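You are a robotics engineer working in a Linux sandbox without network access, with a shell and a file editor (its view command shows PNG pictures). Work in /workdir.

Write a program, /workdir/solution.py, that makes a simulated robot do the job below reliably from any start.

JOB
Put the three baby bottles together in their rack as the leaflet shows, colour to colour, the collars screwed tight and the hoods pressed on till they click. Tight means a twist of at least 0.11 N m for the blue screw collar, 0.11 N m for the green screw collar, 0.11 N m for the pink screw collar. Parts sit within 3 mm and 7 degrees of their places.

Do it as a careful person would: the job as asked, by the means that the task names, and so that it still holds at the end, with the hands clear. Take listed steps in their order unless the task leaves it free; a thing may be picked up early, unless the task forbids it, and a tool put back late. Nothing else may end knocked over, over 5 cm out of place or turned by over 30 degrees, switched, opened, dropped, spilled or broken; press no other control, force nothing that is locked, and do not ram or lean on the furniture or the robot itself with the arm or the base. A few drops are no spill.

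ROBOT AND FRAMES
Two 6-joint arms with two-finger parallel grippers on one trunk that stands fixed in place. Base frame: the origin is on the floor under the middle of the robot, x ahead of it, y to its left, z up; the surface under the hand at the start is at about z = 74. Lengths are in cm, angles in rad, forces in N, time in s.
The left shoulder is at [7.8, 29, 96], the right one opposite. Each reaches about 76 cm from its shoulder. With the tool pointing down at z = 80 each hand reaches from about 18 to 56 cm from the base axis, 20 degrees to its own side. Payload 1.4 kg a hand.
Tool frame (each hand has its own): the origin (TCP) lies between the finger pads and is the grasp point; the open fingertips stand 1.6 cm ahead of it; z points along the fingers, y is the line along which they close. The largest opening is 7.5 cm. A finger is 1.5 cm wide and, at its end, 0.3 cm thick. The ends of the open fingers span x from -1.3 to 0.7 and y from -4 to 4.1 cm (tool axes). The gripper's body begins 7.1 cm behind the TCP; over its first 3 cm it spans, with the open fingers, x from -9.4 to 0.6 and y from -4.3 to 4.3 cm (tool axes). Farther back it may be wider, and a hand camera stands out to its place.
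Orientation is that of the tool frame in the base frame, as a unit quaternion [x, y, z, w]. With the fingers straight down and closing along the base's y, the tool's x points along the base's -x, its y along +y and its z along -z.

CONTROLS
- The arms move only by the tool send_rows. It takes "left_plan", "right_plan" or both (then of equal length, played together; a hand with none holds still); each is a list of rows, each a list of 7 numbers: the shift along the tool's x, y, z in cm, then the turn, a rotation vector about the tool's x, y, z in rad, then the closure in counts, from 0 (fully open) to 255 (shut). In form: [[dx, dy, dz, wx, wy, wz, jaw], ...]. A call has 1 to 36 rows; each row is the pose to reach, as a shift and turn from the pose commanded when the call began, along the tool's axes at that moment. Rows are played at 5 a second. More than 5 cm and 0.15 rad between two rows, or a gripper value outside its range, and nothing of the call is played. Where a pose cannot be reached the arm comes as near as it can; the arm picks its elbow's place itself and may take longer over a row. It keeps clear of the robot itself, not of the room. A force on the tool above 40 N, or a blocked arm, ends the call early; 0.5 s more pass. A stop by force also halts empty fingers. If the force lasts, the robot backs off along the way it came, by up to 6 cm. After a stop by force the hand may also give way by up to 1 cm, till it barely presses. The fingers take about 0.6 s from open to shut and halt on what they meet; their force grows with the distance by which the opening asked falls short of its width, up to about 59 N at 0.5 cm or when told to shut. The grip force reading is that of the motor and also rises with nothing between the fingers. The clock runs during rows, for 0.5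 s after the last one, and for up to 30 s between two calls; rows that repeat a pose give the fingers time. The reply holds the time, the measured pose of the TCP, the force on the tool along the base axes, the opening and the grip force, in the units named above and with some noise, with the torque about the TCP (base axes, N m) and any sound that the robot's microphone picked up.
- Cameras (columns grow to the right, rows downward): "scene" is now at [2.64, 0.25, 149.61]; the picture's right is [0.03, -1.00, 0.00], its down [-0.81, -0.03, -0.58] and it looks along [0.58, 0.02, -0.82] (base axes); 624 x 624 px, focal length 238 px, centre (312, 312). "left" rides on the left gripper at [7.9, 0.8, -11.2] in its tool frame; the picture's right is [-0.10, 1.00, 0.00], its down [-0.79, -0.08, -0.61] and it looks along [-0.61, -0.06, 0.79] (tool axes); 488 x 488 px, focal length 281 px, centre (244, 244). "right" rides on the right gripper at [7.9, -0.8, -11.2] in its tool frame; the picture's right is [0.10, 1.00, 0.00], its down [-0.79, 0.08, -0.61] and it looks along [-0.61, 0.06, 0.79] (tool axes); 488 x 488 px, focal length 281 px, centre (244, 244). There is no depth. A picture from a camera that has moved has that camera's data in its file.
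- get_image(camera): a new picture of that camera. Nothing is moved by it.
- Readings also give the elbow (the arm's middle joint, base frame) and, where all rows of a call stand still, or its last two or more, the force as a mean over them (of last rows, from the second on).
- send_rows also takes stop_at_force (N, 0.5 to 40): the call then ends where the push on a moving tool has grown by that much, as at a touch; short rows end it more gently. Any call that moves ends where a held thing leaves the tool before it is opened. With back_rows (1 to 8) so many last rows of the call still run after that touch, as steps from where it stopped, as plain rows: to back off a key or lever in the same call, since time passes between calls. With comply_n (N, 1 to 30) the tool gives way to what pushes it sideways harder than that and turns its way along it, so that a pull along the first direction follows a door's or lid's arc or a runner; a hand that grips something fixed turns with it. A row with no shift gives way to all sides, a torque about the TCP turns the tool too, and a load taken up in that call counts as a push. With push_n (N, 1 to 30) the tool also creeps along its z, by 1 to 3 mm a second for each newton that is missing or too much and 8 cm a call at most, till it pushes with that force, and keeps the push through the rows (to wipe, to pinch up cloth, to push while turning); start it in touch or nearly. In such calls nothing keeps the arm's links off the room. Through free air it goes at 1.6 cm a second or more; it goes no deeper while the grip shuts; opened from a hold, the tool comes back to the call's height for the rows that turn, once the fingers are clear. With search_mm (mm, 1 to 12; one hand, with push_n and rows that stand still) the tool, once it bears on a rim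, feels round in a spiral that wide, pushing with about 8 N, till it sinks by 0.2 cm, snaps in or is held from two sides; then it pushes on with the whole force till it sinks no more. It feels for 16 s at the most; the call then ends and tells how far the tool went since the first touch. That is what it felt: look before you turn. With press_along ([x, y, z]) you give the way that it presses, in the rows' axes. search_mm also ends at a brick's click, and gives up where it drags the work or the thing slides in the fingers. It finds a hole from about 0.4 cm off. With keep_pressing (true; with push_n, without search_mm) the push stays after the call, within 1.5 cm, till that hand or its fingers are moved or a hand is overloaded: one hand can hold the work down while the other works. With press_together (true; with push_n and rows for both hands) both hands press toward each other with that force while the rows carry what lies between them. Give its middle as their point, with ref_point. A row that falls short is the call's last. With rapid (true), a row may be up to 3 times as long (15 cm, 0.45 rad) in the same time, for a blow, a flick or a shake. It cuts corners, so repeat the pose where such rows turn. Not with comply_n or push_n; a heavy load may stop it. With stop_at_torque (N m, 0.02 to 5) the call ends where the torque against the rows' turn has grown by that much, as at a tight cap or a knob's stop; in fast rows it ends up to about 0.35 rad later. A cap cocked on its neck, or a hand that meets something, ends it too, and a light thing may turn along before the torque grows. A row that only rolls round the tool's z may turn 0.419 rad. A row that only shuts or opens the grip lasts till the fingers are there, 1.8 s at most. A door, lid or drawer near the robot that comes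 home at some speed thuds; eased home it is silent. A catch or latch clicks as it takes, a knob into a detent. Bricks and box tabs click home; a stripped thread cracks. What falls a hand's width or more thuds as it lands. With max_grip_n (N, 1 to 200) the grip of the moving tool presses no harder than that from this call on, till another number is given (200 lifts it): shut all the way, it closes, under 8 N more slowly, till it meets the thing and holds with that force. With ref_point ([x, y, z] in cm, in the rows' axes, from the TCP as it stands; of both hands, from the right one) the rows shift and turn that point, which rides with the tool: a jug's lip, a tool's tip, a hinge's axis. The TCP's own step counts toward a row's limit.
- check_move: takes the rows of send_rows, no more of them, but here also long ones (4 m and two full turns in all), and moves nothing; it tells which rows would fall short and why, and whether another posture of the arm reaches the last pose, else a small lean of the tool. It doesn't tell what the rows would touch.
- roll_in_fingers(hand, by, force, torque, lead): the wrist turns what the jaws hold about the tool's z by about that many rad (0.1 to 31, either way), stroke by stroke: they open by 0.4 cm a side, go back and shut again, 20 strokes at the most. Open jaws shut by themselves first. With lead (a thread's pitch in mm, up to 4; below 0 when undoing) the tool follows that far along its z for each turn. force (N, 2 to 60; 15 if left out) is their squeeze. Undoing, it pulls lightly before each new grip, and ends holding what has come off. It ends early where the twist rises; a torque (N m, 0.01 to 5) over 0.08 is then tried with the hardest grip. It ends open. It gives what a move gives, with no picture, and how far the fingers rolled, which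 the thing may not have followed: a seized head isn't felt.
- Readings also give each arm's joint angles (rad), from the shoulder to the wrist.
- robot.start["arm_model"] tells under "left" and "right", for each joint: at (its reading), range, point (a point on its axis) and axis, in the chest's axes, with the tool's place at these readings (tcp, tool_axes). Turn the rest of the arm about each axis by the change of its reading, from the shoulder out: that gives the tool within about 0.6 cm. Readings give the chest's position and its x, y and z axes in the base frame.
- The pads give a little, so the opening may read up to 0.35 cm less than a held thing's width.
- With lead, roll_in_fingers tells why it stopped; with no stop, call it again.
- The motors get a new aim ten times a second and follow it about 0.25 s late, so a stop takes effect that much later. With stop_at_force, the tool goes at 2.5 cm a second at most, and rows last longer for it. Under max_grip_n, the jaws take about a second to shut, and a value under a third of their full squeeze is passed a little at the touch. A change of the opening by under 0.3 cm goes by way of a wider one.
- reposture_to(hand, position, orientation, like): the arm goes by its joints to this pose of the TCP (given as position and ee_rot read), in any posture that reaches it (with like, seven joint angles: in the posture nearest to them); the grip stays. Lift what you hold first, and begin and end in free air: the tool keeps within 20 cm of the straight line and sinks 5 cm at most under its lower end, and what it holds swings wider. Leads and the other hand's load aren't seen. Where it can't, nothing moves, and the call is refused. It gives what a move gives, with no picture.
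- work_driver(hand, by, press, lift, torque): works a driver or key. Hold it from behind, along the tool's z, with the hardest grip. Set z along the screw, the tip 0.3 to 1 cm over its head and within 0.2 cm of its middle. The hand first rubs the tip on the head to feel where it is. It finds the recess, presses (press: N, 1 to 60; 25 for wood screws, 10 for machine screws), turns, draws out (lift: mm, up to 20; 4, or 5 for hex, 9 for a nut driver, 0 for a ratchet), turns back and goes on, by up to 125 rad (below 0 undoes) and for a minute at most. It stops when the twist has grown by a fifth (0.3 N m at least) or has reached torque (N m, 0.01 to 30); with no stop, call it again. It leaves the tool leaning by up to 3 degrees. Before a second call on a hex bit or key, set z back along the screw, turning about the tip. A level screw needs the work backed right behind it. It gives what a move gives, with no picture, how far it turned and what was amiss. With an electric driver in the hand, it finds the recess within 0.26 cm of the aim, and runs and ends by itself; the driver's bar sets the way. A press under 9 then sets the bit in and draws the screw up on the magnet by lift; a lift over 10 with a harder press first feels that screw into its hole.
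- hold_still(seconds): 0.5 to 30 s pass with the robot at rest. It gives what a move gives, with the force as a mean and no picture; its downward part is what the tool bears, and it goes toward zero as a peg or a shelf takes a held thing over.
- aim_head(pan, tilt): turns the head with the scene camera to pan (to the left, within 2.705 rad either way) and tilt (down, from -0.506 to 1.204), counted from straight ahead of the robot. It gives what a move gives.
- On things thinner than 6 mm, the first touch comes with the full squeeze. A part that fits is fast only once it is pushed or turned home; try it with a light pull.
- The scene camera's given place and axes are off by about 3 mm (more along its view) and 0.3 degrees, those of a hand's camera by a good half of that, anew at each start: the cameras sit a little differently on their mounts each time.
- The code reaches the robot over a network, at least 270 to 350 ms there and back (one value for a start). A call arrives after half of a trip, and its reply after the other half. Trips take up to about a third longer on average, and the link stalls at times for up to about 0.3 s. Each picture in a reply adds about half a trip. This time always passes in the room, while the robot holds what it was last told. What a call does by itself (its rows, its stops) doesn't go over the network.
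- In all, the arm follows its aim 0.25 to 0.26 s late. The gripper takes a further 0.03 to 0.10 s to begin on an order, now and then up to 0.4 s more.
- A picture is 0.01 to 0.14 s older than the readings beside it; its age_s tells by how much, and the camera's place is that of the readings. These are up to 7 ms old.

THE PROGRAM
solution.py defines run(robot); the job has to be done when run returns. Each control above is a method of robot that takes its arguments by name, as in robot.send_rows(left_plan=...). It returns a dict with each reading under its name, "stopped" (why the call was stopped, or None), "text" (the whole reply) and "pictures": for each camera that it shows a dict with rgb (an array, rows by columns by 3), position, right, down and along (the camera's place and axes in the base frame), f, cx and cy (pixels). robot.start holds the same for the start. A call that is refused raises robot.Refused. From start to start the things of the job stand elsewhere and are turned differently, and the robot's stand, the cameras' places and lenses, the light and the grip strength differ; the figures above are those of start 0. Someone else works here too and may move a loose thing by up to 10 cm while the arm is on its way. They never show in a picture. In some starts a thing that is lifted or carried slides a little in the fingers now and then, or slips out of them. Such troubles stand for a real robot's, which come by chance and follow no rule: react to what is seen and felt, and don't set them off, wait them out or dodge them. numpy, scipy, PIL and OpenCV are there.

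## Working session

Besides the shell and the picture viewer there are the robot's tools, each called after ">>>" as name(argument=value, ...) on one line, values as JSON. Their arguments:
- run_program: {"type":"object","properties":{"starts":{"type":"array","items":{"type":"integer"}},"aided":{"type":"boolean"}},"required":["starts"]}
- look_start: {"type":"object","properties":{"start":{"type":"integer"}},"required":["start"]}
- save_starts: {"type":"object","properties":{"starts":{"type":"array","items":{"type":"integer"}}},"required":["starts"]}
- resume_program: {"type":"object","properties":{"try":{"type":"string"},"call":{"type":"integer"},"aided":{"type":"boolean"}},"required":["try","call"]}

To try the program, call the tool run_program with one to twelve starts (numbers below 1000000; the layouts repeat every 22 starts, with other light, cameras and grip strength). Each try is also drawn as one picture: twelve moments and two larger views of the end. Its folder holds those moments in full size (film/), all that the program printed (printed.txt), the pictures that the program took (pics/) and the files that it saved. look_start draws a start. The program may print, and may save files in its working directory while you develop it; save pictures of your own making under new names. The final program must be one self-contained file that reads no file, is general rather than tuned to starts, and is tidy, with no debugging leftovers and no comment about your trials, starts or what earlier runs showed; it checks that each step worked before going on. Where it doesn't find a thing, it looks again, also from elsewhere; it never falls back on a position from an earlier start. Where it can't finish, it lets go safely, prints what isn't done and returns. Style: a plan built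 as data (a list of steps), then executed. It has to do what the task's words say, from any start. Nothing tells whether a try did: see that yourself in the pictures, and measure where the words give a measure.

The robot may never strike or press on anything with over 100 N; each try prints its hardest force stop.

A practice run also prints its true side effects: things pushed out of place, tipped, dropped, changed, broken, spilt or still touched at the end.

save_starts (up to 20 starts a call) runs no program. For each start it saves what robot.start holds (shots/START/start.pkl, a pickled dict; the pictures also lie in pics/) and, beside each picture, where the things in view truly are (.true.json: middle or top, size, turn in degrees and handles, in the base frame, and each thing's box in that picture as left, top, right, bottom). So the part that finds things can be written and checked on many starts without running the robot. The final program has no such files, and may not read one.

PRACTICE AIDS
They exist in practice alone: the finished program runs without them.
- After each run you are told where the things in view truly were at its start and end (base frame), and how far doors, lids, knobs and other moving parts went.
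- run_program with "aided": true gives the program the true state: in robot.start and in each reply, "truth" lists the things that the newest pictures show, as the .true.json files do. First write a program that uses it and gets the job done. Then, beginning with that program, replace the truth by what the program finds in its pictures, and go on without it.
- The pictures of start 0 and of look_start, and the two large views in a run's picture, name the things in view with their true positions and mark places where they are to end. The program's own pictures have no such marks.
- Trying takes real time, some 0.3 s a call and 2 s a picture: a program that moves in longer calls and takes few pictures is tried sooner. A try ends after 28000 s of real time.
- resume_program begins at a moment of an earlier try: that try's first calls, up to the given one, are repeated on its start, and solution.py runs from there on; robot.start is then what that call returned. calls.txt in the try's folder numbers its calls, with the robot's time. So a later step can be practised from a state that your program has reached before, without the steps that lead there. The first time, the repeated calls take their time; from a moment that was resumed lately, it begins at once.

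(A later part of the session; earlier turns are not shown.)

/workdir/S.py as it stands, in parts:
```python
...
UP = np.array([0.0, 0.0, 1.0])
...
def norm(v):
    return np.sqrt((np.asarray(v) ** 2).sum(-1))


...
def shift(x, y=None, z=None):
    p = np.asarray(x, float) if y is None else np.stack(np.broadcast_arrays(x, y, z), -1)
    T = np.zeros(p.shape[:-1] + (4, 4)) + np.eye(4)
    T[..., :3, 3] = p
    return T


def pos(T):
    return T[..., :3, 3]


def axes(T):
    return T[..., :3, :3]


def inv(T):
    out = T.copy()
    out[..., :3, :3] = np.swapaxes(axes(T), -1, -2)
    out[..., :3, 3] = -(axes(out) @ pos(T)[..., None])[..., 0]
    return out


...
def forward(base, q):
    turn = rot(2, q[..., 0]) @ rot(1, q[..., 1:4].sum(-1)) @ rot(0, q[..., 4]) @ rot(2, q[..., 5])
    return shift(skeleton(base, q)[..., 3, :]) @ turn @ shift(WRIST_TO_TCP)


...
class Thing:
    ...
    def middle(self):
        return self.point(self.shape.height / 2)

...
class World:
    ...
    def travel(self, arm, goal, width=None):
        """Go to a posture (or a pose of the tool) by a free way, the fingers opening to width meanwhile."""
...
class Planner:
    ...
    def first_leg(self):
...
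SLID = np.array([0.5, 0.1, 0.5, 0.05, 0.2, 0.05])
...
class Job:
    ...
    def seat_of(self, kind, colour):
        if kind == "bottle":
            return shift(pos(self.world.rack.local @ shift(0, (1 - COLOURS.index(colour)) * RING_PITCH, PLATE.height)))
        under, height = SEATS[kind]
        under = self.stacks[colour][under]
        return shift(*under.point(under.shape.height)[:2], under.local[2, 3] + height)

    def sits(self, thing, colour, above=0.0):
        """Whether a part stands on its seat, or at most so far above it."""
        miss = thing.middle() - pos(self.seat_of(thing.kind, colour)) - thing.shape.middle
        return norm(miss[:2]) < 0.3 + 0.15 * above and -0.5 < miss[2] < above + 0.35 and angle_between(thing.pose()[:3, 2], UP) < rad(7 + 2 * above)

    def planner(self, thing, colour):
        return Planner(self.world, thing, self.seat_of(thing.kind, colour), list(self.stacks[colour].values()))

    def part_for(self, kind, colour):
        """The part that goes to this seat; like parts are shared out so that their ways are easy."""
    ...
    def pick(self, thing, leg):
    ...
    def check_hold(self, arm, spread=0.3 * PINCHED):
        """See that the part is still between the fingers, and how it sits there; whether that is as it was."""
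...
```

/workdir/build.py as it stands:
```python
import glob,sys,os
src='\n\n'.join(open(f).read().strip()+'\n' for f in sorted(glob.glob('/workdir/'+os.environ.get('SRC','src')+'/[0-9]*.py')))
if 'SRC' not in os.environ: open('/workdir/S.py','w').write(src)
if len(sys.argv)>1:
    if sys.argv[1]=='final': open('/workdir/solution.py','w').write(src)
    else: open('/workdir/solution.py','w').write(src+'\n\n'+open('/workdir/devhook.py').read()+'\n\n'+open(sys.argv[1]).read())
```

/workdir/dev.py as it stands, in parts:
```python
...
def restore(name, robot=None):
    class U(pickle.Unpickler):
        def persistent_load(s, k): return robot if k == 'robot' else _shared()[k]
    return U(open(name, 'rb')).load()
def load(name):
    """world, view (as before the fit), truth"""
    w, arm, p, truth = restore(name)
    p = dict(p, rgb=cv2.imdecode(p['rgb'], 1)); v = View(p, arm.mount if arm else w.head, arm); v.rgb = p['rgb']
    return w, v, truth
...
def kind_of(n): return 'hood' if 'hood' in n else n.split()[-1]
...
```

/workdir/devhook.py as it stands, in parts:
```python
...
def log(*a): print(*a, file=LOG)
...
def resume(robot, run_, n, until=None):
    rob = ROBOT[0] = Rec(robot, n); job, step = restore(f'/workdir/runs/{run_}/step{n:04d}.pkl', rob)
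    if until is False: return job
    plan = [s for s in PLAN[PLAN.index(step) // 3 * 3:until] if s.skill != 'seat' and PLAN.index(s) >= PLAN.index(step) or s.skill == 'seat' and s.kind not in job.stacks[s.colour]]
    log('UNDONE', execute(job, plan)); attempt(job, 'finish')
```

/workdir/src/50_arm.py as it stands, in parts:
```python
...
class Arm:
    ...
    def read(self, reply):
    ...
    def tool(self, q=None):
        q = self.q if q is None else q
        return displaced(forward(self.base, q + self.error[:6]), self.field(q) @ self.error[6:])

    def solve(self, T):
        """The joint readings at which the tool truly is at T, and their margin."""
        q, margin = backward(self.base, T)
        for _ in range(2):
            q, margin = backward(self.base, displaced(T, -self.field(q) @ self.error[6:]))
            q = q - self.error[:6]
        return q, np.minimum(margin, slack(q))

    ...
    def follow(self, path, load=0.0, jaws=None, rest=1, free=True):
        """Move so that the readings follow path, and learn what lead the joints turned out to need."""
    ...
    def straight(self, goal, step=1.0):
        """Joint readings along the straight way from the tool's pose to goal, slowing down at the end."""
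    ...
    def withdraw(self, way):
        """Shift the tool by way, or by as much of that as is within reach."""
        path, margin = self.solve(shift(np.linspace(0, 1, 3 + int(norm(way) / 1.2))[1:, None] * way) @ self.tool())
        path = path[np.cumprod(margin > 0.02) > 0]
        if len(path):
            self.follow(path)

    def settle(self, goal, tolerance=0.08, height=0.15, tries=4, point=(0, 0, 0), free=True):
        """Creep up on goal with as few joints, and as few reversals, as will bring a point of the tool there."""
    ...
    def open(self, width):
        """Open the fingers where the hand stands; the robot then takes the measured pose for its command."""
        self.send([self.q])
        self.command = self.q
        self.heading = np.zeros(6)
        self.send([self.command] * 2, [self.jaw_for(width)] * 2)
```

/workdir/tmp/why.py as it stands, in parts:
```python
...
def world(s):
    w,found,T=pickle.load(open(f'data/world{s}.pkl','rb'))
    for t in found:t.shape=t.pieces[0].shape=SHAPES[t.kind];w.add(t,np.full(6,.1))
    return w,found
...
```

View /workdir/start0/pics/000_scene.png

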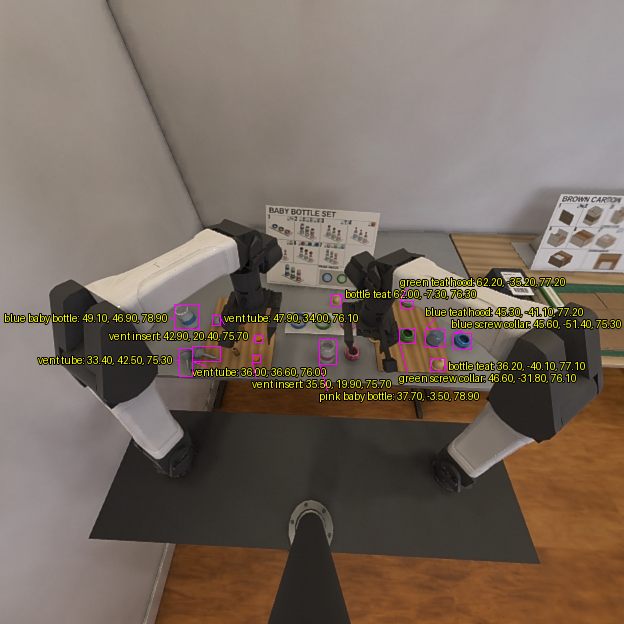

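```bash
cd /workdir && grep -l "search_mm\|push_n" runs/*/calls.txt; ls runs/025_start0 | head -20; head -5 runs/025_start0/calls.txt | cut -c1-300; cat tmp/ins.py; python3 tmp/ins.py . 025_start0 025_start4 025_start8 | cut -c1-220 | head -120
```

```text
calls.pkl
calls.txt
film
film.png
log.txt
pics
printed.txt
snap
solution.py
step0000.pkl
step0025.pkl
step0080.pkl
step0088.pkl
step0112.pkl
step0155.pkl
step0163.pkl
step0187.pkl
step0211.pkl
step0237.pkl
step0259.pkl
1 2.5 s send_rows
2 5.2 s send_rows
3 6.6 s aim_head
4 6.9 s get_image
5 10.5 s send_rows
import sys,re
for run in sys.argv[2:]:
    L=open(f'runs/{run}/log.txt').read().split('\n'); on=False; k=0
    for i,l in enumerate(L):
        if l.startswith('SET_IN'):
            on=re.search(sys.argv[1],l); k=0
            if on: print(run[4:],re.sub(r'\[.*?\]|final True|rest','',l))
        elif l.startswith(('PICK','STEP','SET_DOWN')): on=False
        elif on and 'sits' in l:
            k+=1
            if k>2 and 'False' in l: continue
            looks=[x for x in L[max(0,i-9):i] if 'LOOK' in x]
            mv=[x for x in L[i-3:i] if 'miss' in x]
            e=lambda x:(x.split()[0]+' '+(re.search(r's\d\.\d\d',x).group(0) if re.search(r's\d\.\d\d',x) else '')+' '+x[x.find('ERR')+3:][:32]) if x else ''
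            print('   pre',e(looks[-2]) if len(looks)>1 else '','| miss',re.search(r'miss (\[.*?\])',mv[-1]).group(1) if mv else '','| post',e(looks[-1]),'|',re.sub(r'[a-z]{4,} ','',l.strip()))
start0 SET_IN blue bottle  t1 left lean 13 w5.13 d0  fall 0.00   t0
   pre #44 s0.57  [-0.14 -0.26 -0.09] t2/2 | miss [ 0.96 -0.69  0.3 ] | post #48 s0.48  [-0.07 -0.36 -0.17] t2/13 | F[ 0.99 -0.77  0.63] t1.6 0.0
   pre #54 s0.51  [-0.11 -0.42 -0.1 ] t3/13 | miss [ 0.4  -0.47  1.09] | post #57 s0.53  [-0.08 -0.32 -0.11] t1/9 | F[ 0.49 -0.53  1.2 ] t1.1 0.0
start0 SET_IN blue bottle  t1 left lean 14 w5.13 d0  fall 0.00   t0
   pre #104 s0.57  [-0.15 -0.24 -0.14] t2/0 | miss [-0.06  0.   -0.32] | post #108 s0.65  [-0.07 -0.28 -0.18] t1/1 | True [ 0.06 -0.1  -0.17] t0.8 0.0
   pre #108 s0.65  [-0.07 -0.28 -0.18] t1/1 | miss [0.   0.17 0.17] | post #112 s0.72  [-0.15 -0.13 -0.16] t1/0 | True [-0.01 -0.07 -0.15] t1.5
start0 SET_IN green bottle  t5 left lean 64 w5.13 d0  fall 0.00   t0
   pre #126 s0.79  [-0.11 -0.18  0.35] t1/1 | miss [-0.1  -0.13  0.26] | post #129 s0.89  [-0.21 -0.11  0.42] t0/1 | F[-0.05  0.04  0.42] t0.4 0.0
   pre #135 s0.81  [-0.23 -0.07  0.42] t1/2 | miss [0.1  0.02 0.35] | post #139 s0.90  [-0.33 -0.08  0.42] t0/0 | F[ 0.02 -0.03  0.43] t0.3 0.0
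start0 SET_IN green bottle  t1 right lean 27 w5.16 d0  fall 0.00   t0
   pre #181 s0.65  [ 0.27  0.11 -0.27] t0/5 | miss [0.06 0.17 0.21] | post #183 s0.65  [ 0.35  0.09 -0.23] t1/5 | True [0.16 0.13 0.28] t0.8 0.0
   pre #183 s0.65  [ 0.35  0.09 -0.23] t1/5 | miss [ 0.17 -0.01  0.37] | post #187 s0.57  [-0.05 -0.05  0.08] t2/0 | True [0.18 0.09 0.08] t2.0
start0 SET_IN pink bottle  t1 right lean 15 w5.14 d0  fall 0.00   t0
start0 SET_IN pink bottle  t2 right lean 16 w5.14 d0  fall 0.00   t0
   pre #205 s0.58  [ 0.11  0.   -0.31] t0/1 | miss [ 0.3  -0.08  0.06] | post #207 s0.57  [ 0.14 -0.03 -0.26] t1/1 | True [0.25 0.13 0.03] t1.2 0.0
   pre #207 s0.57  [ 0.14 -0.03 -0.26] t1/1 | miss [0.07 0.05 0.14] | post #211 s0.67  [-0.12 -0.16 -0.13] t1/0 | True [ 0.1   0.11 -0.13] t1.2
start0 SET_IN tube  t78 left lean 66 w3.89 d0  fall 1.36   t0
   pre #231 s0.94  [ 0.15 -0.33  0.2 ] t0/1 | miss [0.13 0.07 0.01] | post #233 s0.97  [ 0.26 -0.35  0.08] t0/2 | True [ 0.1  -0.12  1.42] t0.4 1.3565217391304347
   pre #233 s0.97  [ 0.26 -0.35  0.08] t0/2 | miss [-0.13  0.07 -0.44] | post #237 s0.96  [-0.21 -0.08  0.2 ] t0/0 | True [ 0.03 -0.05  0.24] t0.1
start0 SET_IN tube  t77 left lean 76 w3.89 d0.6  fall 1.15   t0
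   pre #253 s0.96  [-0.19 -0.08  0.6 ] t1/1 | miss [ 0.   -0.04  0.25] | post #255 s0.92  [-0.19 -0.01  0.31] t1/2 | True [0.06 0.01 1.25] t0.6 1.1478260869565218
   pre #255 s0.92  [-0.19 -0.01  0.31] t1/2 | miss [ 0.06 -0.01 -0.14] | post #259 s0.89  [ 0.09  0.04 -0.4 ] t5/0 | True [-0.06  0.06 -0.35] t5.0
start0 SET_IN tube  t79 left lean 78 w3.88 d0  fall 1.04   t0
   pre #278 s0.93  [ 0.04 -0.32  0.62] t0/2 | miss [-0.02 -0.24  0.38] | post #280 s0.92  [ 0.01 -0.39  0.44] t1/3 | True [ 0.1  -0.12  1.38] t0.6 1.0434782608695652
   pre #280 s0.92  [ 0.01 -0.39  0.44] t1/3 | miss [ 0.12 -0.05 -0.58] | post #284 s0.95  [-0.17 -0.32 -0.72] t0/0 | F[ 0.03 -0.06 -0.68] t0.5
start0 SET_IN tube  t3 right lean 11 w4.06 d0.6  fall 1.15   t0
start0 SET_IN tube  t4 right lean 14 w4.06 d0.6  fall 1.25   t0
   pre #307 s0.86  [-0.03 -0.14 -0.04] t1/1 | miss [ 0.32 -0.04 -0.  ] | post #309 s0.82  [ 0.01 -0.29  0.02] t0/0 | True [0.3  0.08 1.26] t0.1 1.2521739130434781
   pre #309 s0.82  [ 0.01 -0.29  0.02] t0/0 | miss [ 0.05 -0.   -0.73] | post #313 s0.90  [-0.18 -0.25  0.04] t1/0 | True [0.11 0.01 0.08] t0.6
start0 SET_IN insert  t1 left lean 19 w2.28 d0  fall 0.00   t0
   pre #330 s0.97  [-0.25 -0.09 -0.04] t1/1 | miss [-0.17  0.01  0.15] | post #335 s0.92  [-0.22 -0.02 -0.18] t1/1 | True [-0.14  0.05  0.31] t0.7 0.0
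   pre #335 s0.92  [-0.22 -0.02 -0.18] t1/1 | miss [-0.11  0.09 -0.24] | post #339 s0.94  [-0.16 -0.04 -0.06] t0/0 | True [0.12 0.13 0.02] t0.2
start0 SET_IN insert  t4 left lean 29 w2.32 d0  fall 0.00   t0
start0 SET_IN insert  t25 left lean 25 w2.32 d0  fall 0.00   t0
start0 SET_IN insert  t2 left lean 25 w2.32 d0  fall 0.00   t0
start0 SET_IN insert  t2 left lean 27 w2.32 d0  fall 0.00   t0
   pre #365 s0.95  [-0.2  -0.12  0.06] t1/2 | miss [0.11 0.   0.68] | post #370 s0.94  [-0.26 -0.09 -0.18] t2/2 | F[ 0.23 -0.05  0.81] t1.5 0.0
   pre #376 s0.94  [-0.31 -0.18  0.04] t0/1 | miss [ 0.35 -0.24  1.19] | post #379 s0.94  [-0.35 -0.18  0.04] t2/3 | F[ 0.34 -0.25  1.13] t1.7 0.0
   pre #385 s0.95  [-0.34 -0.03  0.06] t0/1 | miss [ 0.12 -0.02  0.31] | post #387 s0.96  [-0.29 -0.11  0.09] t0/1 | True [-0.   -0.08  0.18] t0.4 0.0
   pre #387 s0.96  [-0.29 -0.11  0.09] t0/1 | miss [-0.28  0.08  0.  ] | post #391 s0.88  [-0.35 -0.12  0.05] t0/0 | True [-0.06 -0.09  0.15] t0.3
start0 SET_IN insert  t2 right lean 33 w2.29 d0  fall 0.00   t0
   pre #409 s0.74  [-0.05 -0.12 -0.04] t0/3 | miss [ 0.12 -0.05 -0.01] | post #411 s0.85  [-0.11 -0.3  -0.18] t1/4 | True [ 0.01  0.08 -0.01] t1.1 0.0
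   pre #411 s0.85  [-0.11 -0.3  -0.18] t1/4 | miss [0.37 0.23 0.56] | post #415 s0.88  [-0.21 -0.31 -0.09] t0/0 | True [ 0.01  0.07 -0.03] t0.4
start0 SET_IN teat  t1 right lean 37 w3.11 d0  fall 0.00   t0
   pre #433 s0.84  [-0.08  0.07 -0.16] t1/1 | miss [0.94 0.72 1.55] | post #438 s0.84  [-0.15  0.16 -0.14] t3/5 | F[0.94 0.72 1.73] t3.5 0.0
   pre #444 s0.81  [-0.21  0.05 -0.08] t0/1 | miss [1.24 0.75 1.59] | post #446 s0.85  [-0.1   0.06 -0.1 ] t4/5 | F[1.18 0.93 1.77] t4.0 0.0
start0 SET_IN teat  t3 right lean 38 w3.14 d0  fall 0.00   t0
   pre #487 s0.84  [-0.3   0.12 -0.14] t1/2 | miss [-0.01  0.13  0.16] | post #492 s0.82  [-0.19  0.17 -0.12] t0/1 | True [0.1  0.13 0.25] t0.3 0.0
   pre #492 s0.82  [-0.19  0.17 -0.12] t0/1 | miss [ 0.08 -0.09 -0.67] | post #496 s0.90  [-0.35  0.05  0.05] t1/0 | True [0.04 0.01 0.01] t0.6
start0 SET_IN teat  t4 right lean 30 w3.12 d0  fall 0.00   t0
   pre #511 s0.76  [-0.23 -0.02  0.02] t0/1 | miss [-0.1   0.07 -0.01] | post #513 s0.79  [-0.21 -0.04 -0.08] t0/1 | True [-0.12 -0.    0.  ] t0.3 0.0
   pre #513 s0.79  [-0.21 -0.04 -0.08] t0/1 | miss [ 0.08 -0.07 -0.4 ] | post #517 s0.92  [-0.31 -0.2   0.1 ] t1/0 | True [-0.11 -0.06  0.08] t0.7
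start0 SET_IN teat  t2 right lean 20 w3.14 d0  fall 0.00   t0
   pre #533 s0.86  [-0.11 -0.27 -0.11] t1/1 | miss [-0.02 -0.12  0.26] | post #535 s0.86  [-0.09 -0.25 -0.15] t1/2 | True [-0.08 -0.08  0.2 ] t0.6 0.0
   pre #535 s0.86  [-0.09 -0.25 -0.15] t1/2 | miss [0.04 0.13 0.34] | post #539 s0.81  [-0.14 -0.26 -0.07] t0/0 | True [-0.12 -0.1  -0.12] t0.3
start0 SET_IN blue collar  t1 right lean 43 w5.08 d0  fall 0.00   t0
   pre #557 s0.81  [-0.38 -0.12  0.1 ] t1/1 | miss [-0.04 -0.09  0.07] | post #562 s0.80  [-0.4  -0.15  0.01] t0/1 | True [-0.04 -0.13  0.13] t0.4 0.0
   pre #562 s0.80  [-0.4  -0.15  0.01] t0/1 | miss [-0.05 -0.21  0.11] | post #566 s0.88  [-0.42  0.02  0.01] t1/0 | True [ 0.03 -0.05  0.03] t0.9
start0 SET_IN green collar  t1 right lean 29 w5.02 d0  fall 0.00   t0
   pre #583 s0.80  [-0.4  -0.23  0.06] t1/1 | miss [0.96 0.52 1.74] | post #585 s0.75  [-0.4  -0.16  0.  ] t1/1 | F[1.08 0.55 2.02] t1.4 0.0
   pre #591 s0.80  [-0.45 -0.12  0.08] t1/1 | miss [0.61 0.22 1.04] | post #596 s0.71  [-0.41 -0.11  0.02] t1/2 | F[0.66 0.2  1.14] t0.7 0.0
start0 SET_IN green collar  t92 left lean 53 w5.09 d0  fall 0.00   t0
   pre #658 s0.90  [-0.4   0.03 -0.06] t0/1 | miss [ 0.38 -0.23  1.  ] | post #660 s0.89  [-0.48  0.   -0.07] t2/2 | F[ 0.29 -0.38  1.15] t1.7 0.0
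   pre #665 s0.89  [-0.51  0.01 -0.04] t1/1 | miss [ 0.76 -0.42  1.58] | post #667 s0.93  [-0.52  0.11 -0.11] t3/4 | F[ 0.86 -0.48  1.91] t2.9 0.0
start0 SET_IN pink collar  t0 right lean 18 w5.03 d0  fall 0.00   t0
   pre #703 s0.84 #703 LOOK q=0.70 n=1204 r dp [ 0 | miss [0.01 0.   0.09] | post #706 s0.86 #706 LOOK q=0.62 n=1032 r dp [-0 | True [ 0.   -0.1   0.03] t0.6 0.0
   pre #706 s0.86 #706 LOOK q=0.62 n=1032 r dp [-0 | miss [0.19 0.03 0.32] | post #710 s0.95 #710 LOOK q=0.71 n=1134 r dp [-0 | True [-0.04 -0.11 -0.01] t0.1
start0 SET_IN green collar  t1 right lean 30 w5.07 d0  fall 0.00   t0
   pre #728 s0.80  [-0.46 -0.15 -0.03] t1/1 | miss [0.25 0.21 0.96] | post #732 s0.42  [-0.42 -0.13  0.09] t1/10 | F[0.26 0.2  1.11] t0.8 0.0
   pre #738 s0.61  [-0.5  -0.14  0.12] t6/9 | miss [ 0.06 -0.08  0.25] | post #743 s0.85  [-0.54 -0.17  0.06] t3/3 | True [ 0.03 -0.15  0.18] t3.0 0.0
start0 SET_IN green collar  t1 right lean 29 w5.15 d0  fall 0.00   t0
   pre #764 s0.75  [-0.49 -0.24  0.02] t1/0 | miss [-0.42 -0.    0.04] | post #766 s0.81  [-0.37 -0.15 -0.04] t1/1 | True [-0.2  -0.13 -0.03] t1.3 0.0
   pre #766 s0.81  [-0.37 -0.15 -0.04] t1/1 | miss [ 0.1   0.1  -0.04] | post #770 s0.96  [-0.36 -0.12 -0.1 ] t0/0 | True [-0.19 -0.2  -0.08] t0.3
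start0 SET_IN blue hood  t0 right lean 41 w4.86 d0  fall 0.00   t0
start0 SET_IN blue hood  t4 right lean 43 w4.86 d0  fall 0.00   t0
   pre #1015 s0.67  [-0.57 -0.19  0.  ] t1/2 | miss [ 0.03 -0.02  0.1 ] | post #1018 s0.70  [-0.62 -0.2  -0.01] t0/1 | True [-0.02 -0.07  0.17] t0.3 0.0
   pre #1018 s0.70  [-0.62 -0.2  -0.01] t0/1 | miss [ 0.11 -0.17 -0.28] | post #1022 s0.90  [-0.74 -0.38  0.11] t1/0 | True [-0.14 -0.15  0.19] t0.6
start0 SET_IN green hood  t1 right lean 29 w4.85 d0  fall 0.00   t0
start0 SET_IN green hood  t3 right lean 31 w4.85 d0  fall 0.00   t0
start0 SET_IN green hood  t3 right lean 29 w4.85 d0  fall 0.00   t0
   pre #1044 s0.94  [-0.68 -0.43  0.07] t1/3 | miss [-0.08  0.18  0.49] | post #1046 s0.94  [-0.67 -0.41  0.08] t0/2 | F[-0.03  0.09  0.57] t0.3 0.0
   pre #1052 s0.96  [-0.67 -0.45  0.03] t0/2 | miss [-0.09  0.06  0.36] | post #1056 s0.93  [-0.77 -0.47  0.04] t0/2 | True [-0.02 -0.07  0.23] t0.2 0.0
   pre #1056 s0.93  [-0.77 -0.47  0.04] t0/2 | miss [-0.14 -0.12 -0.21] | post #1060 s0.86  [-0.52 -0.39  0.08] t2/0 | True [-0.08 -0.09  0.17] t1.6
start4 SET_IN blue bottle  t3 left lean -1 w5.15 d0  fall 0.00   t0
   pre #42 s0.60  [ 0.32 -0.33 -0.11] t1/1 | miss [ 0.06 -0.13 -0.1 ] | post #45 s0.65  [ 0.41 -0.38 -0.2 ] t1/0 | True [ 0.17 -0.14 -0.  ] t1.2 0.0
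   pre #45 s0.65  [ 0.41 -0.38 -0.2 ] t1/0 | miss [0.15 0.01 0.2 ] | post #49 s0.81  [ 0.41 -0.27 -0.15] t1/0 | True [ 0.09 -0.05 -0.15] t0.9
start4 SET_IN green bottle  t1 left lean 14 w5.14 d0  fall 0.00   t0
   pre #63 s0.48  [ 0.62 -0.5  -0.26] t0/1 | miss [ 0.08 -0.28 -0.11] | post #68 s0.64  [ 0.59 -0.55 -0.21] t0/2 | True [ 0.25 -0.11 -0.01] t0.4 0.0
   pre #68 s0.64  [ 0.59 -0.55 -0.21] t0/2 | miss [0.1  0.02 0.2 ] | post #72 s0.72  [ 0.43 -0.43 -0.1 ] t2/0 | True [ 0.09 -0.09 -0.1 ] t1.7
start4 SET_IN pink bottle  t4 left lean 35 w5.07 d0  fall 0.00   t0
   pre #89 s0.86  [ 0.28 -0.38  0.35] t1/1 | miss [-0.04 -0.15  0.31] | post #92 s0.80  [ 0.37 -0.38  0.38] t0/0 | F[ 0.01 -0.13  0.38] t0.5 0.0
   pre #98 s0.89  [ 0.28 -0.3   0.4 ] t1/0 | miss [-0.03 -0.1   0.28] | post #102 s0.86  [ 0.32 -0.29  0.41] t0/0 | F[-0.03 -0.04  0.42] t0.5 0.0
start4 SET_IN pink bottle  t1 left lean 28 w5.09 d0  fall 0.00   t0
   pre #144 s0.67  [ 0.55 -0.6   0.05] t0/3 | miss [ 0.12 -0.35 -0.16] | post #149 s0.58  [ 0.58 -0.67  0.01] t1/1 | F[ 0.22 -0.32  0.01] t1.1 0.0
   pre #155 s0.71  [ 0.52 -0.61  0.15] t2/2 | miss [ 0.02 -0.3   0.  ] | post #160 s0.61  [ 0.56 -0.68  0.07] t1/0 | F[ 0.2  -0.23  0.08] t0.5 0.0
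start4 SET_IN pink bottle  t2 right lean 6 w5.07 d0  fall 0.00   t0
   pre #204 s0.53  [ 0.61 -0.28 -0.11] t1/0 | miss [0.3  0.14 0.14] | post #209 s0.56  [ 0.59 -0.32  0.01] t1/1 | F[0.33 0.13 0.21] t1.1 0.0
   pre #211 s0.46  [ 0.56 -0.33 -0.1 ] t1/2 | miss [ 0.18 -0.12  0.13] | post #216 s0.54  [ 0.62 -0.35 -0.05] t2/0 | True [0.15 0.   0.06] t1.6 0.0
   pre #216 s0.54  [ 0.62 -0.35 -0.05] t2/0 | miss [-0.    0.    0.06] | post #220 s0.67  [ 0.46 -0.32  0.06] t1/0 | True [-0.01  0.03  0.07] t1.2
start4 SET_IN tube  t72 left lean -49 w3.85 d0  fall 1.25   t0
   pre #242 s0.91  [ 0.4  -0.37 -0.04] t0/2 | miss [-0.04 -0.04  0.12] | post #244 s0.89  [ 0.39 -0.28 -0.1 ] t2/1 | True [-0.12 -0.26  1.34] t1.5 1.2521739130434781
   pre #244 s0.89  [ 0.39 -0.28 -0.1 ] t2/1 | miss [-0.02  0.09  0.02] | post #248 s0.79  [ 0.34 -0.23  0.13] t1/0 | True [ 0.03 -0.01  0.16] t0.9
start4 SET_IN tube  t89 left lean 79 w3.73 d0  fall 0.94   t0
start4 SET_IN tube  t8 left lean 84 w3.73 d0  fall 0.73   t0
start4 SET_IN tube  t84 left lean 55 w3.88 d0  fall 1.36   t0
   pre #304 s0.81  [ 0.37 -0.36  0.06] t0/1 | miss [ 0.18 -0.15  0.31] | post #309 s0.85  [ 0.37 -0.4  -0.  ] t1/1 | True [ 0.26 -0.11  1.54] t0.8 1.3565217391304347
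   pre #309 s0.85  [ 0.37 -0.4  -0.  ] t1/1 | miss [ 0.02 -0.16  0.17] | post #313 s0.96  [ 0.35 -0.24 -0.01] t0/0 | True [-0.06  0.05  0.03] t0.2
start4 SET_IN tube  t79 right lean -26 w3.86 d0  fall 1.15   t0
   pre #331 s0.82  [ 0.45 -0.4  -0.02] t0/0 | miss [-0.05  0.29  0.59] | post #334 s0.87  [ 0.39 -0.37 -0.14] t1/2 | F[-0.03  0.31  1.7 ] t1.1 1.1478260869565218
   pre #338 s0.85  [ 0.47 -0.35 -0.13] t1/0 | miss [0.06 0.08 0.25] | post #340 s0.83  [ 0.46 -0.48 -0.11] t1/1 | F[0.03 0.29 1.52] t1.0 1.1478260869565218
start4 SET_IN tube  t78 right lean -36 w3.82 d0  fall 1.57   t0
   pre #384 s0.77  [ 0.42 -0.41  0.03] t0/1 | miss [0.15 0.15 0.59] | post #387 s0.79  [ 0.35 -0.32 -0.19] t1/2 | F[ 0.34 -0.05  2.15] t1.5 1.5652173913043477
   pre #389 s0.76  [ 0.37 -0.47 -0.11] t0/1 | miss [0.12 0.19 0.44] | post #391 s0.77  [ 0.39 -0.37 -0.21] t1/1 | F[ 0.28 -0.    2.13] t1.1 1.5652173913043477
start4 SET_IN tube  t78 right lean -36 w3.82 d0  fall 1.57   t0
   pre #434 s0.75  [ 0.3  -0.35 -0.14] t0/0 | miss [0.19 0.25 0.49] | post #436 s0.79  [ 0.32 -0.25 -0.16] t1/2 | F[0.31 0.21 2.08] t1.2 1.5652173913043477
   pre #442 s0.75  [ 0.32 -0.35 -0.18] t0/1 | miss [0.14 0.14 0.45] | post #447 s0.79  [ 0.3  -0.24 -0.26] t1/1 | F[ 0.39 -0.07  2.07] t1.3 1.5652173913043477
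start4 SET_IN tube  t78 left lean 72 w3.90 d0  fall 1.04   t0
   pre #490 s0.93  [ 0.53 -0.54  0.29] t1/1 | miss [-0.13 -0.07 -0.03] | post #493 s0.93  [ 0.5  -0.58  0.12] t0/1 | True [0.09 0.08 0.96] t0.4 1.0434782608695652
   pre #493 s0.93  [ 0.5  -0.58  0.12] t0/1 | miss [ 0.01 -0.02 -0.16] | post #497 s0.99  [ 0.26 -0.38 -0.02] t0/0 | True [ 0.05 -0.02  0.02] t0.2
start4 SET_IN insert  t1 left lean 7 w2.30 d0  fall 0.00   t0
```

```bash
cd /workdir && tail -n 2 runs/025_start*/log.txt | cut -c1-200; grep -h "^STEP" runs/025_start0/log.txt | awk '{printf "%s %s %s %s %s %s; ", $2,$3,$4,$5,$6,$7}'; echo; cat tmp/none.py; cat > tmp/e_search.py <<'EOF'
def feel(arm, force, width, rows=2):
    down = -UP @ axes(forward(arm.base, arm.command))
    p0 = pos(arm.tool())
    reply = arm.robot.send_rows(**{arm.name + '_plan': [[0] * 6 + [arm.jaw]] * rows}, push_n=force, search_mm=width, press_along=down.tolist())
    arm.read(reply); log('FEEL moved', pos(arm.tool()) - p0, 'F', arm.force, 'T', arm.torque, 't', reply['time'], 'w', arm.width)
    arm.command, arm.heading, arm.adrift = arm.q, np.zeros(6), True
def run(robot):
    global CARRY_GRIP
    CARRY_GRIP = 200
    job = resume(robot, '025_start0', 25, False); world = job.world
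    for a in world.arms: a.read(robot.start); a.adrift = True
    thing = job.part_for('bottle', 'blue')
    while not thing.holder: job.pick(thing, job.planner(thing, 'blue').first_leg())
    leg = job.planner(thing, 'blue').first_leg(); arm = leg.arm
    def goal(h, d): return shift(d[0], d[1], h) @ job.seat_of('bottle', 'blue') @ leg.target @ inv(thing.local)
    for d, force, width in (((0, 0), 6, 6), ((0.5, 0), 6, 8), ((-0.5, 0), 6, 8), ((0, 0.5), 6, 8), ((0, -0.5), 3, 12), ((0.5, 0.5), 10, 12)):
        log('TRY', d, force, width)
        world.travel(arm, goal(4.8, d)); job.check_hold(arm, 0.5 * SLID)
        arm.follow(arm.straight(goal(2.7, d))); job.check_hold(arm); arm.settle(goal(2.7, d), 0.1, 0.25, 3, pos(thing.local))
        job.check_hold(arm); job.sits(thing, 'blue')
        feel(arm, force, width)
        job.check_hold(arm, 0.5 * SLID); job.sits(thing, 'blue')
        arm.withdraw(4.5 * UP)
EOF
python3 build.py tmp/e_search.py
```

```text
==> runs/025_start0/log.txt <==
  #1243 t=2260.2 l 13r at [ 26.78  31.64 113.79] miss [-0.07 -0.11  0.3 ] dq [-23 -13  -1  -7 -24  -9] F [ 1.5 -0.2  3.3] T [ 0.05 -0.09 -0.12] w 1.09
END t=2260.2 cpu=193

==> runs/025_start4/log.txt <==
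  #1263 t=2281.9 l 10r at [ 26.76  31.55 114.16] miss [-0.36  0.    0.06] dq [-2 -8 -1 10 -4  2] F [-0.1 -3.7  3.5] T [ 0.01 -0.14  0.09] w 1.09
END t=2281.9 cpu=210

==> runs/025_start8/log.txt <==
  #1551 t=2811.4 r 13r at [ 26.69 -32.12 115.53] miss [-0.17 -0.03  0.58] dq [  4 -23   2 -14   7  -3] F [1.1 2.9 2.9] T [-0.02 -0.12 -0.08] w 1.21
END t=2811.4 cpu=242
survey #0 t=0 cpu=0  ; seat bottle blue #25 t=42.2 cpu=20; free_hands #80 t=147.7 cpu=25  ; seat bottle blue #88 t=161.8 cpu=27; seat bottle green #112 t=198.7 cpu=31; free_hands #155 t=271.4 cpu=36  ; seat bottle green #163 t=286.6 cpu=38; seat bottle pink #187 t=329.1 cpu=42; seat tube blue #211 t=366.7 cpu=46; seat tube green #237 t=414.8 cpu=51; seat tube pink #259 t=457.4 cpu=55; seat insert blue #313 t=553.0 cpu=63; seat insert green #339 t=596.4 cpu=67; seat insert pink #391 t=677.1 cpu=77; seat teat blue #415 t=720.3 cpu=80; free_hands #462 t=794.6 cpu=87  ; seat teat blue #470 t=810.6 cpu=90; seat teat green #496 t=854.9 cpu=95; seat teat pink #517 t=891.8 cpu=100; seat collar blue #539 t=928.6 cpu=103; seat collar green #566 t=976.4 cpu=107; free_hands #615 t=1058.7 cpu=113  ; seat collar green #623 t=1076.8 cpu=117; free_hands #682 t=1198.7 cpu=133  ; seat collar pink #690 t=1214.7 cpu=136; seat collar green #710 t=1252.5 cpu=140; screw collar blue #770 t=1348.3 cpu=149; screw collar green #844 t=1511.4 cpu=152; screw collar pink #922 t=1682.3 cpu=160; seat hood blue #996 t=1840.8 cpu=165; seat hood green #1022 t=1885.1 cpu=169; seat hood pink #1060 t=1947.5 cpu=177; free_hands #1060 t=1947.5 cpu=178  ; seat hood pink #1061 t=1950.9 cpu=178; free_hands #1061 t=1950.9 cpu=178  ; seat hood pink #1061 t=1950.9 cpu=178; free_hands #1061 t=1950.9 cpu=178  ; seat hood pink #1061 t=1950.9 cpu=178; free_hands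 #1061 t=1950.9 cpu=179  ; seat hood pink #1061 t=1950.9 cpu=179; free_hands #1061 t=1950.9 cpu=179  ; seat hood pink #1061 t=1950.9 cpu=179; free_hands #1061 t=1950.9 cpu=179  ; press hood blue #1061 t=1950.9 cpu=179; free_hands #1075 t=1978.4 cpu=181  ; press hood blue #1075 t=1978.4 cpu=181; free_hands #1088 t=1999.1 cpu=182  ; press hood green #1091 t=2004.8 cpu=182; free_hands #1104 t=2025.1 cpu=183  ; press hood green #1107 t=2030.4 cpu=183; free_hands #1117 t=2046.3 cpu=184  ; press hood blue #1120 t=2051.1 cpu=184; free_hands #1132 t=2070.4 cpu=185  ; press hood blue #1135 t=2075.2 cpu=185; free_hands #1148 t=2094.8 cpu=186  ; press hood green #1148 t=2094.8 cpu=186; free_hands #1160 t=2119.5 cpu=187  ; press hood green #1163 t=2124.3 cpu=187; free_hands #1174 t=2142.7 cpu=188  ; press hood blue #1177 t=2147.6 cpu=188; free_hands #1192 t=2174.8 cpu=190  ; press hood blue #1195 t=2180.4 cpu=190; free_hands #1207 t=2199.0 cpu=191  ; press hood green #1210 t=2204.6 cpu=191; free_hands #1223 t=2225.1 cpu=192  ; press hood green #1226 t=2230.6 cpu=192; free_hands #1239 t=2250.5 cpu=193  ; finish #1242 t=2256.6 cpu=193  ; 
```

>>> resume_program(try="025_start0", call=25, aided=true)

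```text
start 0: the program ran to its end; ended at 250 s after 75 calls; force stops 0; side effects: bb bottle blue is still touched; picture: runs/028_start0/film.png
truly, at the start (base frame, cm): blue baby bottle middle [49.1, 46.9, 78.9], turned -101.0 degrees; vent tube middle [47.9, 34.0, 76.1], turned 148.0 degrees; vent insert middle [42.9, 20.4, 75.7], turned 146.0 degrees; bottle teat middle [45.8, -20.5, 77.1], turned -33.0 degrees; green baby bottle middle [76.5, 29.6, 78.9], turned -33.0 degrees; vent tube middle [36.0, 36.6, 76.0], turned 159.0 degrees; vent insert middle [35.5, 19.9, 75.7], turned 39.0 degrees; bottle teat middle [36.2, -40.1, 77.1], turned 78.0 degrees; pink baby bottle middle [37.7, -3.5, 78.9], turned -147.0 degrees; vent tube middle [33.4, 42.5, 75.3], turned 111.0 degrees; vent insert middle [53.8, 26.1, 75.7], turned 56.0 degrees; bottle teat middle [62.0, -7.3, 76.3], turned 125.0 degrees; blue screw collar middle [45.6, -51.4, 75.3], turned 6.0 degrees; blue teat hood middle [45.3, -41.1, 77.2], turned -123.0 degrees; green screw collar middle [46.6, -31.8, 76.1], turned 138.0 degrees; green teat hood middle [62.2, -35.2, 77.2], turned -79.0 degrees
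truly, at the end (base frame, cm): blue baby bottle middle [50.1, 8.3, 83.2], turned -147.0 degrees; vent insert middle [42.9, 20.4, 75.7], turned 146.0 degrees; bottle teat middle [45.8, -20.5, 77.1], turned -33.0 degrees; vent insert middle [35.5, 19.9, 75.7], turned 39.0 degrees; bottle teat middle [36.2, -40.1, 77.1], turned 78.0 degrees; pink baby bottle middle [37.7, -3.5, 78.9], turned -147.0 degrees; vent insert middle [53.8, 26.1, 75.7], turned 56.0 degrees; bottle teat middle [62.0, -7.3, 76.3], turned 125.0 degrees; blue screw collar middle [45.6, -51.4, 75.3], turned 6.0 degrees; blue teat hood middle [45.3, -41.1, 77.2], turned -123.0 degrees; green screw collar middle [46.6, -31.8, 76.1], turned 138.0 degrees; green teat hood middle [62.2, -35.2, 77.2], turned -79.0 degrees; pink screw collar middle [39.2, -12.3, 75.3], turned 66.0 degrees; pink teat hood middle [74.5, -55.2, 76.4], turned -82.0 degrees; bottle rack middle [51.5, -2.3, 75.4], turned -91.0 degrees; bottle board middle [46.8, 27.3, 76.4], turned -89.0 degrees
```

```bash
cd /workdir; d=$(ls -d runs/028*); grep -v "r at" $d/log.txt | sed -E 's/ dw \[[^]]*\]//; s/  +/ /g' | cut -c1-330
```

```text
PICK blue bottle [49.09 47.34 78.9 ] t0 left lean 12 w5.10 d0 final True fall 0.00 rest [50.95 7.01 74.8 ] t0
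 #30 LOOK q=0.81 n=525 l dp [ 0.12 -0.48 0.36] blue bottle:[-0.35 0.02 -0.07]/2d s0.77n201 green bottle:[ 0.58 0.44 -0.07]/4d s0.85n55 ERR [-0.5 0.46 -0.07] t2/0
 seek blue bottle r2 -> 0.53 [48.6 47.36 78.83] t2
 #32 LOOK q=0.75 n=587 l dp [ 0.12 -0.26 0.27] blue bottle:[-0. -0.05 0.02]/1d s0.69n269 ERR [-0.47 0.43 -0.05] t1/0
 #34 closed 5.01 58.5
 #36 LOOK q=0.70 n=521 l dp [-0.01 0.04 -0.17] blue bottle:[-0. 0.06 -0.03]/2d s0.65n264 ERR [-0.39 0.57 0.12] t2/0
TRY (0, 0) 6 6
 #38 LOOK q=0.70 n=831 l dp [0.34 0.11 0.14] blue bottle:[-0.22 -0.06 -0.09]/1d s0.60n258 ERR [-0.24 -0.23 -0.12] t1/1
 #40 LOOK q=0.78 n=820 l dp [0.18 0.05 0.27] blue bottle:[ 0.33 -0.03 -0.02]/2d s0.64n264 ERR [-0.22 -0.17 -0.1 ] t3/2
 #43 LOOK q=0.84 n=831 l dp [ 0.02 -0.01 -0.13] blue bottle:[ 0. -0. 0.03]/0d s0.68n260 ERR [-0.18 -0.24 -0.06] t2/1
 sits False blue bottle [ 0.13 -0.08 2.55] t2.2
 #44 t=93.4 !! the left tool went since the first touch: [0.29, -0.05, 0.04]
FEEL moved [ 0.79 -0.57 -1.07] F [-13. 6.1 7.5] T [0.11 0.1 0.04] t 93.4 w 5.02
 #45 LOOK q=0.67 n=874 l dp [0.08 0.16 0.26] blue bottle:[-0.18 0.01 0.11]/2d s0.67n260 ERR [-0.24 -0.32 -0.33] t3/3
 sits False blue bottle [ 1.08 -0.56 1.67] t2.8
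TRY (0.5, 0) 6 8
 #49 LOOK q=0.82 n=846 l dp [0.06 0.12 0. ] blue bottle:[ 0.11 -0.07 0.12]/0d s0.61n279 ERR [-0.2 -0.24 -0.18] t0/1
 #51 LOOK q=0.76 n=846 l dp [0.05 0.1 0.05] blue bottle:[-0.09 -0.02 -0.09]/0d s0.58n263 ERR [-0.3 -0.3 -0.21] t0/1
 #53 LOOK q=0.69 n=854 l dp [-0.02 -0.08 -0.17] blue bottle:[ 0.12 -0.1 0. ]/1d s0.64n267 ERR [-0.2 -0.31 -0.1 ] t1/1
 sits False blue bottle [ 0.41 -0.07 2.4 ] t1.4
 #54 t=126.2 !! the left tool went since the first touch: [0.08, -0.19, -0.03]
FEEL moved [-0.1 -0.37 -2.92] F [ 7.8 -3.4 10.8] T [ 0.4 0.41 -0.06] t 126.2 w 5.02
 #55 LOOK q=0.72 n=803 l dp [0.04 0.09 0.25] blue bottle:[-0.07 0.07 -0.09]/1d s0.64n238 ERR [-0.33 -0.29 -0.19] t1/1
 sits False blue bottle [ 0.39 -0.35 -0.19] t1.0
TRY (-0.5, 0) 6 8
 #59 LOOK q=0.83 n=832 l dp [ 0.05 0.02 -0.27] blue bottle:[ 0.03 -0.14 0.01]/1d s0.60n258 ERR [-0.28 -0.29 -0.09] t1/1
 #61 LOOK q=0.80 n=784 l dp [0.08 0.03 0.22] blue bottle:[-0.03 0.07 0.03]/1d s0.59n261 ERR [-0.32 -0.3 -0.16] t0/0
 #63 LOOK q=0.83 n=788 l dp [-0.02 -0.01 -0.18] blue bottle:[-0.04 0.07 0. ]/0d s0.61n257 ERR [-0.23 -0.19 -0.12] t1/0
 sits False blue bottle [-0.61 0.04 2.48] t1.0
 #64 t=147.1 !! stopped in row 2 (left hand): it sank and bears again, or is held from two sides; the commanded pose is now the measured one the left tool went since the first touch: [0.98, -0.45, -1.97] stopped in row 2 (left hand): it sank and bears again, or is held from two sides; the commanded pose is now the measured one
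FEEL moved [ 0.88 -0.28 -2.77] F [0.6 0.1 2.2] T [0.09 0.14 0.03] t 147.1 w 5.02
 #65 LOOK q=0.78 n=786 l dp [ 0.07 -0.05 0.08] blue bottle:[ 0.24 0.04 -0.15]/3d s0.58n230 ERR [-0.23 -0.17 -0.12] t1/1
 sits False blue bottle [ 0.29 -0.34 -0.12] t1.4
TRY (0, 0.5) 6 8
 #69 LOOK q=0.80 n=821 l dp [-0.05 -0.09 -0.09] blue bottle:[-0.12 -0.2 0.16]/2d s0.58n259 ERR [-0.16 -0.23 -0.23] t2/1
 #71 LOOK q=0.79 n=799 l dp [0.06 0.13 0.26] blue bottle:[ 0.02 -0.02 0. ]/0d s0.62n266 ERR [-0.35 -0.33 -0.24] t0/0
 #75 LOOK q=0.80 n=804 l dp [ 0.02 -0. -0.05] blue bottle:[ 0. -0.01 0.01]/0d s0.67n263 ERR [-0.33 -0.23 -0.22] t1/1
 sits False blue bottle [0.1 0.5 2.58] t0.6
 #76 t=181.1 !! the left tool went since the first touch: [0.03, -0.12, -0.05]
FEEL moved [ 0.77 -0.81 -0.98] F [ 7.4 -2.5 9.4] T [ 0.39 0.17 -0.11] t 181.1 w 5.02
 #77 LOOK q=0.63 n=816 l dp [0.07 0.16 0.12] blue bottle:[-0.02 0.01 0.05]/0d s0.71n263 ERR [-0.34 -0.43 -0.23] t6/5
 sits False blue bottle [ 1.09 -0.2 1.67] t5.9
TRY (0, -0.5) 3 12
 #81 LOOK q=0.80 n=841 l dp [0.07 0.01 0.02] blue bottle:[0.12 0.03 0.02]/1d s0.66n266 ERR [-0.19 -0.33 -0.33] t0/0
 #83 LOOK q=0.78 n=849 l dp [-0.02 0.01 -0.23] blue bottle:[-0.12 -0.02 0.01]/1d s0.60n262 ERR [-0.21 -0.37 -0.21] t2/2
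 #85 LOOK q=0.81 n=824 l dp [ 0.05 -0.02 0.04] blue bottle:[ 0.03 0.07 -0.01]/1d s0.60n263 ERR [-0.17 -0.28 -0.33] t1/1
 sits False blue bottle [ 0.05 -0.45 2.67] t0.7
 #86 t=213.7 !! the left tool went since the first touch: [0.23, 0.04, -0.04]
FEEL moved [ 0.33 0.07 -3.28] F [-11.4 6.4 4.8] T [ 0.16 0.21 -0.01] t 213.7 w 5.02
 #87 LOOK q=0.68 n=765 l dp [0.1 0.04 0.13] blue bottle:[ 0.14 0.12 -0.17]/1d s0.59n225 ERR [-0.27 -0.23 -0.34] t1/1
 sits False blue bottle [ 0.35 -0.3 -0.34] t0.6
TRY (0.5, 0.5) 10 12
 #91 LOOK q=0.72 n=854 l dp [-0.07 -0.22 -0.13] blue bottle:[ 0.01 -0.15 0.15]/1d s0.60n268 ERR [-0.18 -0.29 -0.22] t2/2
 #93 LOOK q=0.80 n=824 l dp [0.04 0.2 0.13] blue bottle:[ 0.01 -0. -0.03]/0d s0.67n267 ERR [-0.41 -0.24 -0.4 ] t1/1
 #97 LOOK q=0.75 n=824 l dp [ 0.03 0.02 -0.06] blue bottle:[ 0.04 0.02 -0.01]/1d s0.64n267 ERR [-0.35 -0.23 -0.26] t1/0
 sits False blue bottle [0.48 0.59 2.44] t1.1
 #98 t=247.1 !! the left tool went since the first touch: [-0.09, -0.08, -0.01]
FEEL moved [ 0.07 -0.3 -0.97] F [ 6. -4.7 10.1] T [0.41 0.22 0. ] t 247.1 w 5.02
 #99 LOOK q=0.79 n=820 l dp [0.07 0.11 0.14] blue bottle:[-0.08 -0.09 0.05]/1d s0.64n261 ERR [-0.3 -0.33 -0.4 ] t5/6
 sits False blue bottle [0.83 0.3 1.6 ] t4.9
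```

```bash
cd /workdir && cat > tmp/hyst.py <<'EOF'
from dev import *
import sys
out=[]
for run in sys.argv[2:]:
    files=sorted(glob.glob(f'runs/{run}/snap/*.pkl'))
    for f in files:
        w,arm,p,truth=restore(f)
        if arm is None or arm.held is None: continue
        h=arm.held
        c=[t for t in truth or [] if kind_of(t['name'])==h.kind and norm(h.middle()-t['centre'])<2.5]
        if not c: continue
        out.append(dict(run=run,n=int(f[-8:-4]),arm=arm.name,q=arm.q,cmd=arm.command,heading=arm.heading,err=arm.error,local=h.local,kind=h.kind,mid=h.shape.middle,truth=np.array(c[0]['centre']),tilt=c[0]['tilt'],F=arm.force,T=arm.torque,base=arm.base,gripped=arm.gripped,age=p.get('age_s')))
pickle.dump(out,open(sys.argv[1],'wb')); print(len(out))
EOF
time python3 tmp/hyst.py tmp/hy.pkl 025_start0 025_start4 025_start8 028_start0
cat > tmp/hy2.py <<'EOF'
from dev import *
D=pickle.load(open('tmp/hy.pkl','rb'))
X=[];X2=[];Y=[];info=[]
for a,b in zip(D[:-1],D[1:]):
    if a['run']!=b['run'] or a['arm']!=b['arm'] or a['gripped']!=b['gripped'] or b['n']-a['n']>6: continue
    P=lambda q:pos(forward(a['base'],q+a['err'][:6])@a['local']@shift(a['mid']))
    mv=P(b['q'])-P(a['q'])
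    if norm(mv)>4 or abs(a['tilt']-b['tilt'])>3: continue
    J=(P(a['q']+1e-4*np.eye(6))-P(a['q'])).T/1e-4
    r=b['truth']-a['truth']-mv
    dl=(b['cmd']-b['q'])-(a['cmd']-a['q'])
    if abs(b['cmd']-b['q']).max()>0.045 or abs(a['cmd']-a['q']).max()>.045: continue
    X.append(J*dl); X2.append(J*(b['heading']-a['heading'])); Y.append(r); info.append((a['run'],a['n'],mv,r,dl*1e3))
Y=np.array(Y); print(len(Y),'rms',np.sqrt((Y**2).mean(0)))
for name,XX in (('lead',np.array(X)),('heading',np.array(X2)),('both',np.concatenate([X,X2],2))):
    A=XX.reshape(-1,XX.shape[2]); y=Y.ravel(); w=np.ones(len(y))
    for _ in range(5):
        k=np.linalg.solve(A.T@(A*w[:,None])+1e-6*np.eye(A.shape[1]),A.T@(w*y)); e=y-A@k; w=1/(1+(e/.12)**2)
    print(name,np.round(k,4).tolist(),'rms',np.sqrt((e.reshape(-1,3)**2).mean(0)))
for i in info[-22:]: print(*i)
EOF
python3 tmp/hy2.py
```

```text
679
363 rms [0.08 0.12 0.15]
lead [-0.3077, -0.058, -0.0196, -0.0282, -0.0301, -0.1395] rms [0.07 0.1  0.09]
heading [-0.0019, -0.0016, -0.0006, -0.0007, -0.0005, 0.0] rms [0.07 0.08 0.09]
both [-0.0555, -0.0534, -0.0137, -0.024, -0.0365, 0.2013, -0.0017, -0.0002, -0.0002, -0.0002, -0.0003, -0.0029] rms [0.07 0.08 0.09]
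025_start8 698 [ 0.04  0.05 -2.23] [-0.04  0.05  0.13] [ -0.63  56.36  22.71 -41.27   9.6   19.24]
025_start8 726 [-0.23  0.01  0.06] [-0.07 -0.01 -0.16] [ -3.69 -47.41 -11.19  26.31  -4.75  12.03]
025_start8 730 [ 0.07 -0.13 -2.5 ] [0.13 0.13 0.1 ] [ -3.45  49.94   9.71 -25.9  -10.4   10.55]
025_start8 1235 [ 0.18 -0.07  0.27] [ 0.02 -0.03 -0.27] [  3.61 -68.93 -14.22  17.09  -8.02  -1.81]
025_start8 1239 [ 0.05  0.13 -1.07] [ 0.05 -0.03  0.27] [ -1.2   74.72 -22.01  33.1    0.77  22.66]
025_start8 1264 [ 0.08 -0.2  -0.  ] [-0.08 -0.   -0.1 ] [  3.3  -59.6   -8.41  14.11  -8.56   0.54]
025_start8 1268 [ 0.44  0.02 -0.86] [-0.04 -0.22  0.16] [ 6.58 60.61 -3.49 11.84 12.09 26.74]
028_start0 40 [ 0.33 -0.13  0.23] [-0.03  0.03 -0.23] [ -2.83 -47.22 -10.1   -7.54  -5.67  -0.32]
028_start0 43 [ 0.85 -0.63 -1.04] [0.15 0.23 0.44] [-3.42 19.65  2.58 22.5  -3.75 14.61]
028_start0 45 [-0.47  0.9   3.45] [-0.13  0.   -0.35] [ -7.61  34.32 -34.56  23.06  -9.54   8.8 ]
028_start0 49 [ 0.1  -0.63 -2.55] [0.2  0.13 0.15] [  3.3   -8.97  45.51 -36.07  17.7  -21.46]
028_start0 51 [-0.21  0.22  0.1 ] [-0.19 -0.12 -0.3 ] [  1.44 -69.01   2.98   6.46  -3.37  28.11]
028_start0 53 [-0.04 -0.4  -2.9 ] [0.14 0.1  0.4 ] [  2.87  43.65 -13.93   6.55  -4.79 -15.45]
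028_start0 61 [0.09 0.1  0.22] [-0.09 -0.1  -0.22] [  1.17 -50.85  -9.39   6.69   7.99  32.37]
028_start0 63 [ 0.97 -0.33 -2.77] [-0.07 -0.07  0.17] [  0.64  28.31   7.57   1.02   4.05 -18.22]
028_start0 69 [-0.44  0.27 -2.37] [0.24 0.23 0.27] [ -6.85  66.75 -18.51   7.04 -24.32  30.11]
028_start0 71 [ 0.33 -0.08 -0.11] [-0.03 -0.12 -0.09] [ -2.23 -20.8  -10.01  -6.63   6.54 -23.47]
028_start0 81 [ 0.1  -0.05 -1.87] [-0.    0.05 -0.33] [ -1.1  -72.08  52.19 -38.79 -18.43 -25.62]
028_start0 83 [-0.51  0.2  -0.68] [ 0.01 -0.1   0.18] [ 2.75 18.53 -4.73 16.9   2.84 -0.53]
028_start0 85 [ 0.35  0.05 -3.28] [0.05 0.05 0.28] [  1.67  23.15 -12.12  -0.95   3.31  13.97]
028_start0 91 [-0.25  0.05 -3.76] [0.25 0.15 0.36] [ -3.17  50.34  33.01 -30.99 -18.    -1.17]
028_start0 93 [ 0.04  0.08 -0.1 ] [-0.04  0.02 -0.2 ] [  1.23 -18.78 -14.77   5.79   6.33  -5.31]
real	0m2.867s
user	0m1.812s
sys	0m0.456s
```

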